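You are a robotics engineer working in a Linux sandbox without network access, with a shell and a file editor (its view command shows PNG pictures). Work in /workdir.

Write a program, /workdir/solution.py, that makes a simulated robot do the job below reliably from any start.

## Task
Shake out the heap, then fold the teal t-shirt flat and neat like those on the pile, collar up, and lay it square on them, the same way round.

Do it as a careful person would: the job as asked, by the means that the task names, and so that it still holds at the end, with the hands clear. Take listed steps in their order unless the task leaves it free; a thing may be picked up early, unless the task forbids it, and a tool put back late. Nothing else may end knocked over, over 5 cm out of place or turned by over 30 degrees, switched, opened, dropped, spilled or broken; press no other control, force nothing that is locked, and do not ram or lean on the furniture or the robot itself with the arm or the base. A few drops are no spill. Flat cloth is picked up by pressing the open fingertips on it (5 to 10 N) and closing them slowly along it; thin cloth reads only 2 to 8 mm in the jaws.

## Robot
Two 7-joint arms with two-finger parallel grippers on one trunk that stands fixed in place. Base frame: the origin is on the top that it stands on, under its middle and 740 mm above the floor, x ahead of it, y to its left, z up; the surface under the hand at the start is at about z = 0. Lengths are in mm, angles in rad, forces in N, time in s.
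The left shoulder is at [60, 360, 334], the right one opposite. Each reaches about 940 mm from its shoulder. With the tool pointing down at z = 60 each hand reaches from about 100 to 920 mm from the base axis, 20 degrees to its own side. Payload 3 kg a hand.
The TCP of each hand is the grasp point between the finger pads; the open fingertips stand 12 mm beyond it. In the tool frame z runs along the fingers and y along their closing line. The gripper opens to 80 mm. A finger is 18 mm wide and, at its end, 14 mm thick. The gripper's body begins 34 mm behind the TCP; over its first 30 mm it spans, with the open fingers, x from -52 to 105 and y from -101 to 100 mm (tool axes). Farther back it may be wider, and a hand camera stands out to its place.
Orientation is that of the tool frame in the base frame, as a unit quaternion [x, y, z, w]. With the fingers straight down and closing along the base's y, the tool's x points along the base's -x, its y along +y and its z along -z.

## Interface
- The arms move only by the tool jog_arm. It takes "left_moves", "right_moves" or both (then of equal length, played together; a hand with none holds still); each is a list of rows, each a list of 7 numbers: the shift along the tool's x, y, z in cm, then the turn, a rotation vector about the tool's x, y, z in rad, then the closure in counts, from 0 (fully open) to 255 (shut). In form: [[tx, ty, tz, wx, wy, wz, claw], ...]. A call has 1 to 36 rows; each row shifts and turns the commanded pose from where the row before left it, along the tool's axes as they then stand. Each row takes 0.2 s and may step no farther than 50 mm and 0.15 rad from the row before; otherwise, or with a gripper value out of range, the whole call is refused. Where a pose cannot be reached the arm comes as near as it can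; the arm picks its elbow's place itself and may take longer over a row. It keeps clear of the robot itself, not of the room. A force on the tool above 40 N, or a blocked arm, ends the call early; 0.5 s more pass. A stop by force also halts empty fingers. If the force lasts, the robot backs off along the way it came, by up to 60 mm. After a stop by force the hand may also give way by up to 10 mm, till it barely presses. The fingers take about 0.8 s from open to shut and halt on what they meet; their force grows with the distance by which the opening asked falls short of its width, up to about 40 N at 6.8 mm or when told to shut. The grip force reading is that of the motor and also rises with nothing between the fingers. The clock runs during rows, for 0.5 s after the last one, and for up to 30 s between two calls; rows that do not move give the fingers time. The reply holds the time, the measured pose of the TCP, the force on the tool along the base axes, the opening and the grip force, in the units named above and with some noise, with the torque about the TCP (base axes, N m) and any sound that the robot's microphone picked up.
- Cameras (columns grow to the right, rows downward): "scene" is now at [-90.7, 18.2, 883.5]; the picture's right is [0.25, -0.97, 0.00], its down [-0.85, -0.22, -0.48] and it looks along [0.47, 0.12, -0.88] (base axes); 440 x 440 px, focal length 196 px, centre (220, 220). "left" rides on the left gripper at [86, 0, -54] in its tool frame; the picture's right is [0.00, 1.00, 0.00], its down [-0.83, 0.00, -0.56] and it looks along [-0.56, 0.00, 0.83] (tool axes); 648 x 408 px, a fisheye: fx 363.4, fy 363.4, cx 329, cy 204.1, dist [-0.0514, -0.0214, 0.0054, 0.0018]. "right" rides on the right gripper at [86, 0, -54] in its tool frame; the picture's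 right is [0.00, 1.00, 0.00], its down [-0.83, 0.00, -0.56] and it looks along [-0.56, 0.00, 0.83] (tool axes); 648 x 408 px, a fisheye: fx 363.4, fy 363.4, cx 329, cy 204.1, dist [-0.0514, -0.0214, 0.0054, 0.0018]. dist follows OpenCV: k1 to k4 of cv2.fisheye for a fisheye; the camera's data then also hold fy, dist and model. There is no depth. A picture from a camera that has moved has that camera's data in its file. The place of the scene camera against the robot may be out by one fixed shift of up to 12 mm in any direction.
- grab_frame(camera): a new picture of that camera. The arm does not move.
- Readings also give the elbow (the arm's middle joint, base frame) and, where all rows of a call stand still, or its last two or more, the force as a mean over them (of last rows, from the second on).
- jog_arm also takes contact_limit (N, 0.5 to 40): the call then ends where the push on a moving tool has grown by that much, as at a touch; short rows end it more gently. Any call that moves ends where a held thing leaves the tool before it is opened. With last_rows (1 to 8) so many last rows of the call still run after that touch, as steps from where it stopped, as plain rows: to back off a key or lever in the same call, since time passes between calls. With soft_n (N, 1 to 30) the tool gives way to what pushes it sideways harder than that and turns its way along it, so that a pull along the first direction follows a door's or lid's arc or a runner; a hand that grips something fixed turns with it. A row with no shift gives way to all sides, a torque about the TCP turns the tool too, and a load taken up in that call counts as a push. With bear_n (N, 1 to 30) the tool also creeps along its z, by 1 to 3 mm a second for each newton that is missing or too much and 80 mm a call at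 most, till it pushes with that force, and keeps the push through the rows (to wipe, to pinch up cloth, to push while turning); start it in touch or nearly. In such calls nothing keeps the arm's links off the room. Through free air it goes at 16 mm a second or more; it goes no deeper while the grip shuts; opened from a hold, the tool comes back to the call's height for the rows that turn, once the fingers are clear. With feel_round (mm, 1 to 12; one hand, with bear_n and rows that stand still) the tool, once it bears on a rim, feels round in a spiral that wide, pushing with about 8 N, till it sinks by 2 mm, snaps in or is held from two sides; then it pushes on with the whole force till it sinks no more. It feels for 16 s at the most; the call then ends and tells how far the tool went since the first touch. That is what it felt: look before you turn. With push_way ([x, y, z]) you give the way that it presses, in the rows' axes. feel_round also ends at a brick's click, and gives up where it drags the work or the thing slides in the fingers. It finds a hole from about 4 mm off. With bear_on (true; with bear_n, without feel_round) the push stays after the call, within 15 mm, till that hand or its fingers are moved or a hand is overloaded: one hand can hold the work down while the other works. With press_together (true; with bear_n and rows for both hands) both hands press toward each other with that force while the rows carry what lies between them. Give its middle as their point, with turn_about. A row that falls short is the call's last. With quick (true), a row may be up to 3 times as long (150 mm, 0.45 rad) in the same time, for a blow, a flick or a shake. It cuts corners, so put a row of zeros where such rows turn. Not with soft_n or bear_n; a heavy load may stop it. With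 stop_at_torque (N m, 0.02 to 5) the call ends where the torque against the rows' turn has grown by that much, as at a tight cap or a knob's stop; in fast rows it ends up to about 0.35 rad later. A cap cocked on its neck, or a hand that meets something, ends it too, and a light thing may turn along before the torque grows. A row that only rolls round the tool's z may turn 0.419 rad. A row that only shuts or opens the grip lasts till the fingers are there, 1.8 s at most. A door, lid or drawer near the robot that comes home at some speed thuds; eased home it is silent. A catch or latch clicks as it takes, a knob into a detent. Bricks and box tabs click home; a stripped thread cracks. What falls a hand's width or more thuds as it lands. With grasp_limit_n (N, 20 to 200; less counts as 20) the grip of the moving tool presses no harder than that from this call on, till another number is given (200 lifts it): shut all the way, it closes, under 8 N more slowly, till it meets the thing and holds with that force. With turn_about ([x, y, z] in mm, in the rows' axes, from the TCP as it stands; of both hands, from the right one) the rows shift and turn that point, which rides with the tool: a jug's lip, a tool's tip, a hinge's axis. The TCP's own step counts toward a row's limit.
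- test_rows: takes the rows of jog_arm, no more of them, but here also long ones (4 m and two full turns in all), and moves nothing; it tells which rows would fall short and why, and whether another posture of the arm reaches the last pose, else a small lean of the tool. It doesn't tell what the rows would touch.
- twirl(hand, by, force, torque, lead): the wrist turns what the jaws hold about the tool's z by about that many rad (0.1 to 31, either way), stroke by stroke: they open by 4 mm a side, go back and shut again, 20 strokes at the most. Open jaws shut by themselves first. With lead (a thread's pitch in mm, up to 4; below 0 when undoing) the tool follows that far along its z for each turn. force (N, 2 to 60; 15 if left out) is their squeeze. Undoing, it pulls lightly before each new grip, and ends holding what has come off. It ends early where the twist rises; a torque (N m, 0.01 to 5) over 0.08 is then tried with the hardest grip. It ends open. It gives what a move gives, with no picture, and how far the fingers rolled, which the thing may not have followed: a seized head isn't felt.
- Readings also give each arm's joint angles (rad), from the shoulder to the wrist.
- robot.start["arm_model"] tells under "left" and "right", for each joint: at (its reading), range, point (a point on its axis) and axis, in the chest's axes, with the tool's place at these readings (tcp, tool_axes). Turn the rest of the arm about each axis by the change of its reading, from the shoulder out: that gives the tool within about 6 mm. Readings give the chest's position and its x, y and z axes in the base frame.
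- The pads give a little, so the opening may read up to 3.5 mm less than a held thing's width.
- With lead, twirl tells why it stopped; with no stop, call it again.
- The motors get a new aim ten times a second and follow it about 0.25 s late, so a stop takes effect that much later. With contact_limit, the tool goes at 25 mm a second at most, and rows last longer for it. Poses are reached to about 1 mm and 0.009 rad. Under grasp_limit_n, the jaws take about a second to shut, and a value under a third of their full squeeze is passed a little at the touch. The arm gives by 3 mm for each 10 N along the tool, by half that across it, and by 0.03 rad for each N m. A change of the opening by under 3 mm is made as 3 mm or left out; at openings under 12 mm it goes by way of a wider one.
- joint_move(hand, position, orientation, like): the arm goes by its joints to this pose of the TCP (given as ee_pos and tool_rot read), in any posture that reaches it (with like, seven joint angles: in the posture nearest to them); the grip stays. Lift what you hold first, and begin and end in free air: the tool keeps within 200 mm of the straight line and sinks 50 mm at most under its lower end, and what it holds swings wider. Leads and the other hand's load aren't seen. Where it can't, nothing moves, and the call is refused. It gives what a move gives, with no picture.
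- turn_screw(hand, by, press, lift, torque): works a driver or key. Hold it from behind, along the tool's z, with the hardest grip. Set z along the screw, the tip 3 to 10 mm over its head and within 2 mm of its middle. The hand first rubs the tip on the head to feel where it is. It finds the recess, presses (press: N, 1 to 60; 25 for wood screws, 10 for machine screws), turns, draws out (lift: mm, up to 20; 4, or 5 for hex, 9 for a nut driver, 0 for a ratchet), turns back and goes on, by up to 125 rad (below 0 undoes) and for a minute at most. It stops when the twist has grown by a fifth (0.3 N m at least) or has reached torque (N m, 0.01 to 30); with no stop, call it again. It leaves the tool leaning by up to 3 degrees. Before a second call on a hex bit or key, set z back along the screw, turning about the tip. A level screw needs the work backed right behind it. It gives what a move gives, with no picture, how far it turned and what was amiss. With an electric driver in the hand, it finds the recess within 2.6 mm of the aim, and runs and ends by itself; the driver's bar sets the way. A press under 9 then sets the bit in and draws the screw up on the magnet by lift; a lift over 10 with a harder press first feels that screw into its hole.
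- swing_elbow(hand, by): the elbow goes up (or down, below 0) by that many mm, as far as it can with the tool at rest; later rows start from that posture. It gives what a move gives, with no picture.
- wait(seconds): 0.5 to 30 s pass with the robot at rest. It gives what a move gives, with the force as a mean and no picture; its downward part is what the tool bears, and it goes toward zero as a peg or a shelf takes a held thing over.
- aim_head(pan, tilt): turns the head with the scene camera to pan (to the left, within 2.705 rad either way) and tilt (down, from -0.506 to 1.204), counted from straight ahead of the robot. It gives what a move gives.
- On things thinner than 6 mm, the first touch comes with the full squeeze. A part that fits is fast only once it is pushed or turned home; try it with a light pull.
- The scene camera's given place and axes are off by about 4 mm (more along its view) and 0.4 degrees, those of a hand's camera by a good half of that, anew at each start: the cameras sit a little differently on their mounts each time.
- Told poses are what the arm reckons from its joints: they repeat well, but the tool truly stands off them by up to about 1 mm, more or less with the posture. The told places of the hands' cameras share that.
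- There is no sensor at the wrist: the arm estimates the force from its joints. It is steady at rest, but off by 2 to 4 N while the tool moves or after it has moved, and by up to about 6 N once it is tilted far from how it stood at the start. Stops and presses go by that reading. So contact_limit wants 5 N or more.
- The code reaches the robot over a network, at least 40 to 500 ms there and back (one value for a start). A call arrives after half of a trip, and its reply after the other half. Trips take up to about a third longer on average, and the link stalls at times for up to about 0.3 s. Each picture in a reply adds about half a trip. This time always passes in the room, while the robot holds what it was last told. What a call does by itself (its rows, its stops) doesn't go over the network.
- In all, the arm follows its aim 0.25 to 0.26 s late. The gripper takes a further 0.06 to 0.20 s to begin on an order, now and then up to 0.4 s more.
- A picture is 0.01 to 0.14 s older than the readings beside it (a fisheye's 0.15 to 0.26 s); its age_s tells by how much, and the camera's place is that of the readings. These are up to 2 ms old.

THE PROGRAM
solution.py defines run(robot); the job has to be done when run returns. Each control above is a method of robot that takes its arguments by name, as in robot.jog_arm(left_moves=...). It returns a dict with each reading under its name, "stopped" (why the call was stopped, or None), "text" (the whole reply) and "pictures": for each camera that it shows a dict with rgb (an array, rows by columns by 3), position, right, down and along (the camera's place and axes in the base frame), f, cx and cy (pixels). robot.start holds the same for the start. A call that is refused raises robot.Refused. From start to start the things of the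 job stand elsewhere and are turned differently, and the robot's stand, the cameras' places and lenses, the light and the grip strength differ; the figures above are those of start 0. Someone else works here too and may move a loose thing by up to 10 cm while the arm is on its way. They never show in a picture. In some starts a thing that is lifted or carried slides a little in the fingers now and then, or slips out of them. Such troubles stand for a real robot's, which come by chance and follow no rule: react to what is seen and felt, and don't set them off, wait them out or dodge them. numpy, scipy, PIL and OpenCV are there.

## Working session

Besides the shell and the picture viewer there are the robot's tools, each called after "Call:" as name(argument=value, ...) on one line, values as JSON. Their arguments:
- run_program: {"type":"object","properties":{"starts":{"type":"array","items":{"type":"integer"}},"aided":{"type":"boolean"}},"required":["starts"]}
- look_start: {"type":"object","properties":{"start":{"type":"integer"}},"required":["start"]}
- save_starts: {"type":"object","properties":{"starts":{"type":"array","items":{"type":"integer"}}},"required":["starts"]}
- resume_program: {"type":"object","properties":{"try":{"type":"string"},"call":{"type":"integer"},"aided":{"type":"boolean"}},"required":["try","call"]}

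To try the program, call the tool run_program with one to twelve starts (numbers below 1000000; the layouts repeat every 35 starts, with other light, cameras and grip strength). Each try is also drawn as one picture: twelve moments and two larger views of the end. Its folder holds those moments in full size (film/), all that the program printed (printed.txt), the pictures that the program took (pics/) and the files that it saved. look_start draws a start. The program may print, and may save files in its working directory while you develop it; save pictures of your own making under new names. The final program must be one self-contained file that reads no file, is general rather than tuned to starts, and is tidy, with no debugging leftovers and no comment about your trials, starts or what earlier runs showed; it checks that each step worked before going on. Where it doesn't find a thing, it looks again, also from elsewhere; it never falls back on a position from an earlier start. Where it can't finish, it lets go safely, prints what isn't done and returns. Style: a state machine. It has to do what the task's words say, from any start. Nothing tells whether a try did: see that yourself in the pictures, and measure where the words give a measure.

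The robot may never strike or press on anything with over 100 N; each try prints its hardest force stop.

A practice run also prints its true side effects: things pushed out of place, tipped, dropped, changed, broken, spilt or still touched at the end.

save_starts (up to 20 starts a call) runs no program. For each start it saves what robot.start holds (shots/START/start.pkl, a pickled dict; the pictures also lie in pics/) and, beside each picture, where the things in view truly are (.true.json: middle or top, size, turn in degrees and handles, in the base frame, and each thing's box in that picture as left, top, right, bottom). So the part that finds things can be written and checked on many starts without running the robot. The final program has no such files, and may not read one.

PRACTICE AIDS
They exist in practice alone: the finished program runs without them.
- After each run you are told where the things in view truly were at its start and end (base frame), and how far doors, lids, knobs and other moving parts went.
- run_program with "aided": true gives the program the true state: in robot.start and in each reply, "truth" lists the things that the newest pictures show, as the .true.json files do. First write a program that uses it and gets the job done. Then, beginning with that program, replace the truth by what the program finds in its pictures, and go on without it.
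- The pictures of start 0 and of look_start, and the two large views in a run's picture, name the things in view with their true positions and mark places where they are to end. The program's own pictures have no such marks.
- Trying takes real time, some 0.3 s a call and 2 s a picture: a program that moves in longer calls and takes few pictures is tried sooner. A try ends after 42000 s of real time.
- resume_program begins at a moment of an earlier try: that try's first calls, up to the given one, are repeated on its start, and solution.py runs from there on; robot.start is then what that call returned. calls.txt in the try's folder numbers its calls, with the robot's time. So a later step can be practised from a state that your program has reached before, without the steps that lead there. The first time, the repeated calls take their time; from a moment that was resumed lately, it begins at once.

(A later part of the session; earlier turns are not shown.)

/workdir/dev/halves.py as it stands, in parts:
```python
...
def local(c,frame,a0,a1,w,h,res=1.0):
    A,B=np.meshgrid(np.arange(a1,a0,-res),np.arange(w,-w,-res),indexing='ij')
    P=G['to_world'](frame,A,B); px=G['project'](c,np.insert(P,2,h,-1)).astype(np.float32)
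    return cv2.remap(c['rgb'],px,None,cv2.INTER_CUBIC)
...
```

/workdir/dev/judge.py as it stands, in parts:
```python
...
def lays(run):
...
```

View /tmp/f2.png

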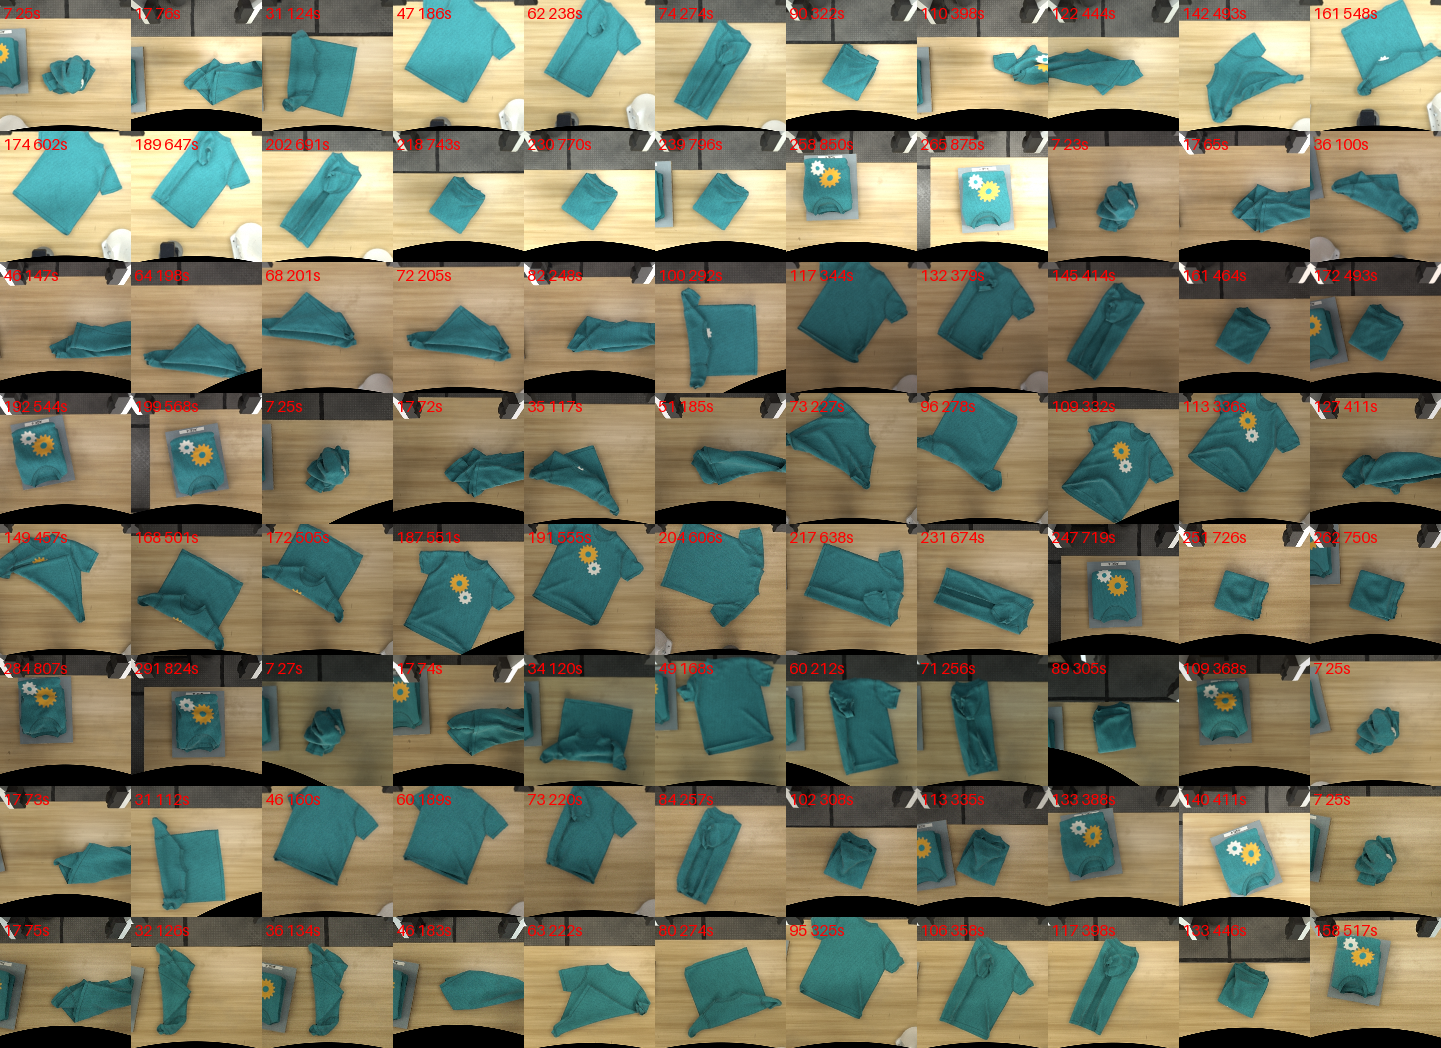

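View /workdir/runs/044_start478/film.png

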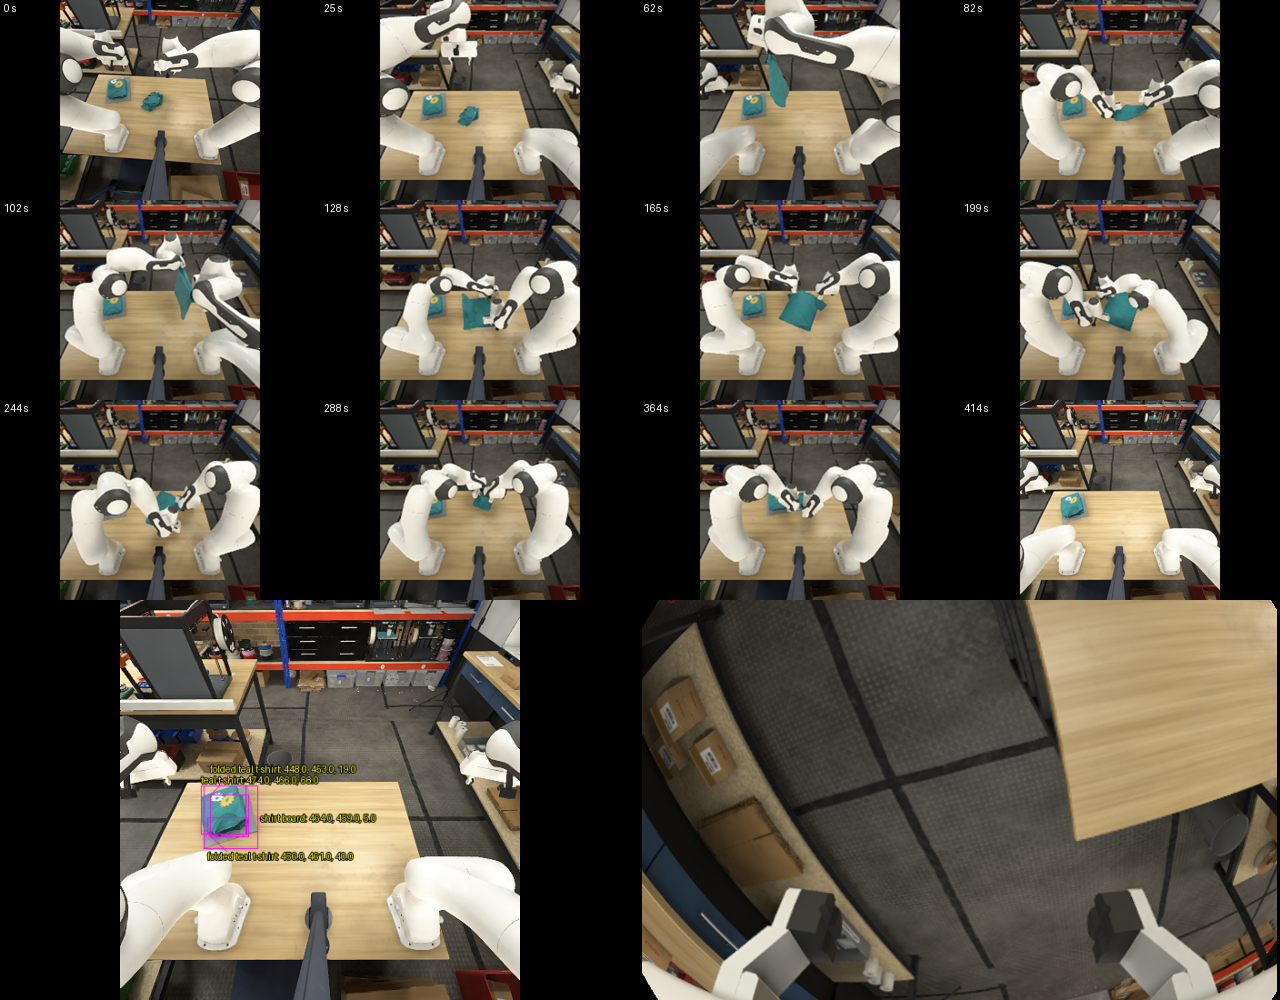

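```bash
cd /workdir && sed -n 84,112p runs/044_start468/calls.txt | tr '\n' ';'; echo; cat > /tmp/st.py <<'E'
import sys; sys.path.insert(0,'/workdir/dev')
from judge import *
ims=[];lab=[]
for st in ('477','472','479'):
    P,s0,cs=lays(f'/workdir/runs/044_start{st}')[-1]; Q=P+(0,0,np.pi)
    zs=np.arange(45,110,1.0); cost=[]
    for z in zs:
        f=[]
        for c in cs:
            g=np.log(local(c,Q,-143,143,130,z,1.0).astype(np.float32)+8)
            f.append(cv2.GaussianBlur(g,(0,0),1.2)-cv2.GaussianBlur(g,(0,0),6))
        B=lambda x: cv2.GaussianBlur(x.sum(-1),(0,0),7)
        cost.append(B(f[0]*f[1])/np.sqrt(B(f[0]**2)*B(f[1]**2)+1e-12))
    cost=np.array(cost); Z=zs[cost.argmax(0)]; ok=cost.max(0)>0.75
    inner=np.zeros_like(ok); inner[100:245,60:200]=True
    print(st,'height of the top, 5/50/95 %:',np.percentile(Z[ok&inner],(5,50,95)),'share measured',round((ok&inner).sum()/inner.sum(),2))
    print('   along the middle:',[int(np.median(Z[r:r+10,80:180][ok[r:r+10,80:180]])) if ok[r:r+10,80:180].any() else None for r in range(60,270,10)])
E
python3 /tmp/st.py
```

```text
84 309.3 s jog_arm;85 310.9 s jog_arm;86 312.5 s jog_arm;87 317.6 s jog_arm;88 318.1 s grab_frame;89 321.7 s jog_arm;90 322.1 s grab_frame;91 326.3 s jog_arm;92 328.0 s joint_move;93 329.4 s joint_move;94 330.6 s jog_arm;95 331.1 s test_rows;96 332.7 s jog_arm;97 339.9 s jog_arm;98 342.3 s jog_arm;99 350.3 s jog_arm;100 359.4 s jog_arm;101 360.5 s jog_arm;102 362.3 s jog_arm;103 363.9 s jog_arm;104 365.0 s jog_arm;105 382.4 s jog_arm;106 386.9 s jog_arm;107 389.5 s jog_arm;108 393.8 s jog_arm;109 397.4 s jog_arm;110 397.8 s grab_frame;111 401.3 s jog_arm;112 402.9 s jog_arm;
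477 height of the top, 5/50/95 %: [73. 77. 86.] share measured 0.84
   along the middle: [62, 67, 71, 75, 81, 84, 84, 84, 82, 78, 75, 75, 76, 76, 75, 74, 74, 76, 77, 69, 46]
472 height of the top, 5/50/95 %: [72. 78. 85.] share measured 0.83
   along the middle: [61, 63, 72, 75, 76, 77, 80, 81, 80, 80, 80, 80, 80, 77, 75, 75, 76, 77, 77, 74, 64]
479 height of the top, 5/50/95 %: [73. 84. 92.] share measured 0.74
   along the middle: [68, 73, 77, 82, 87, 90, 92, 92, 91, 91, 90, 86, 85, 83, 81, 78, 77, 78, 80, 80, 79]
```

View /workdir/runs/044_start468/film.png

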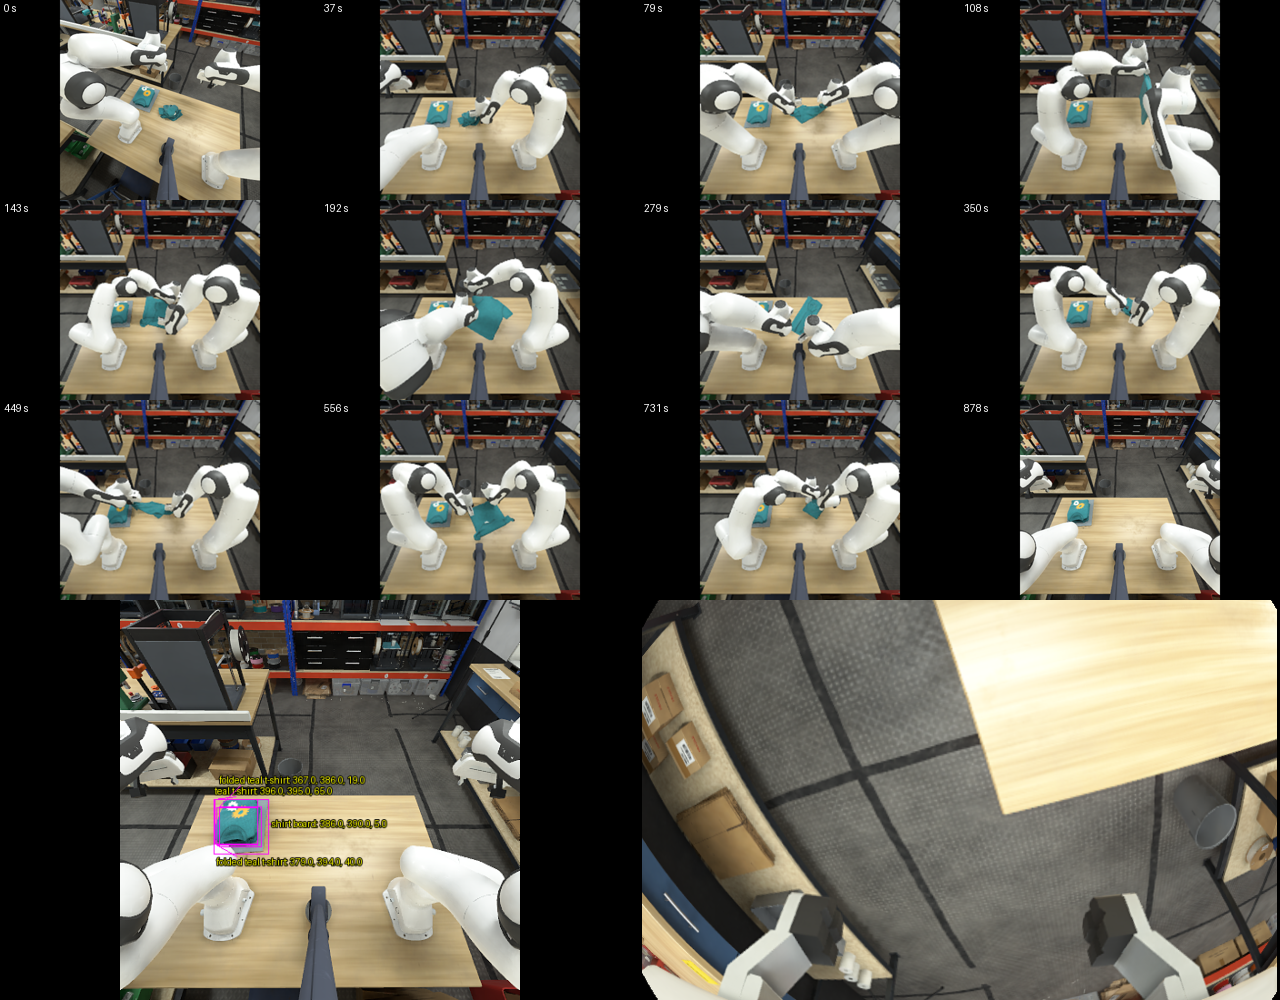

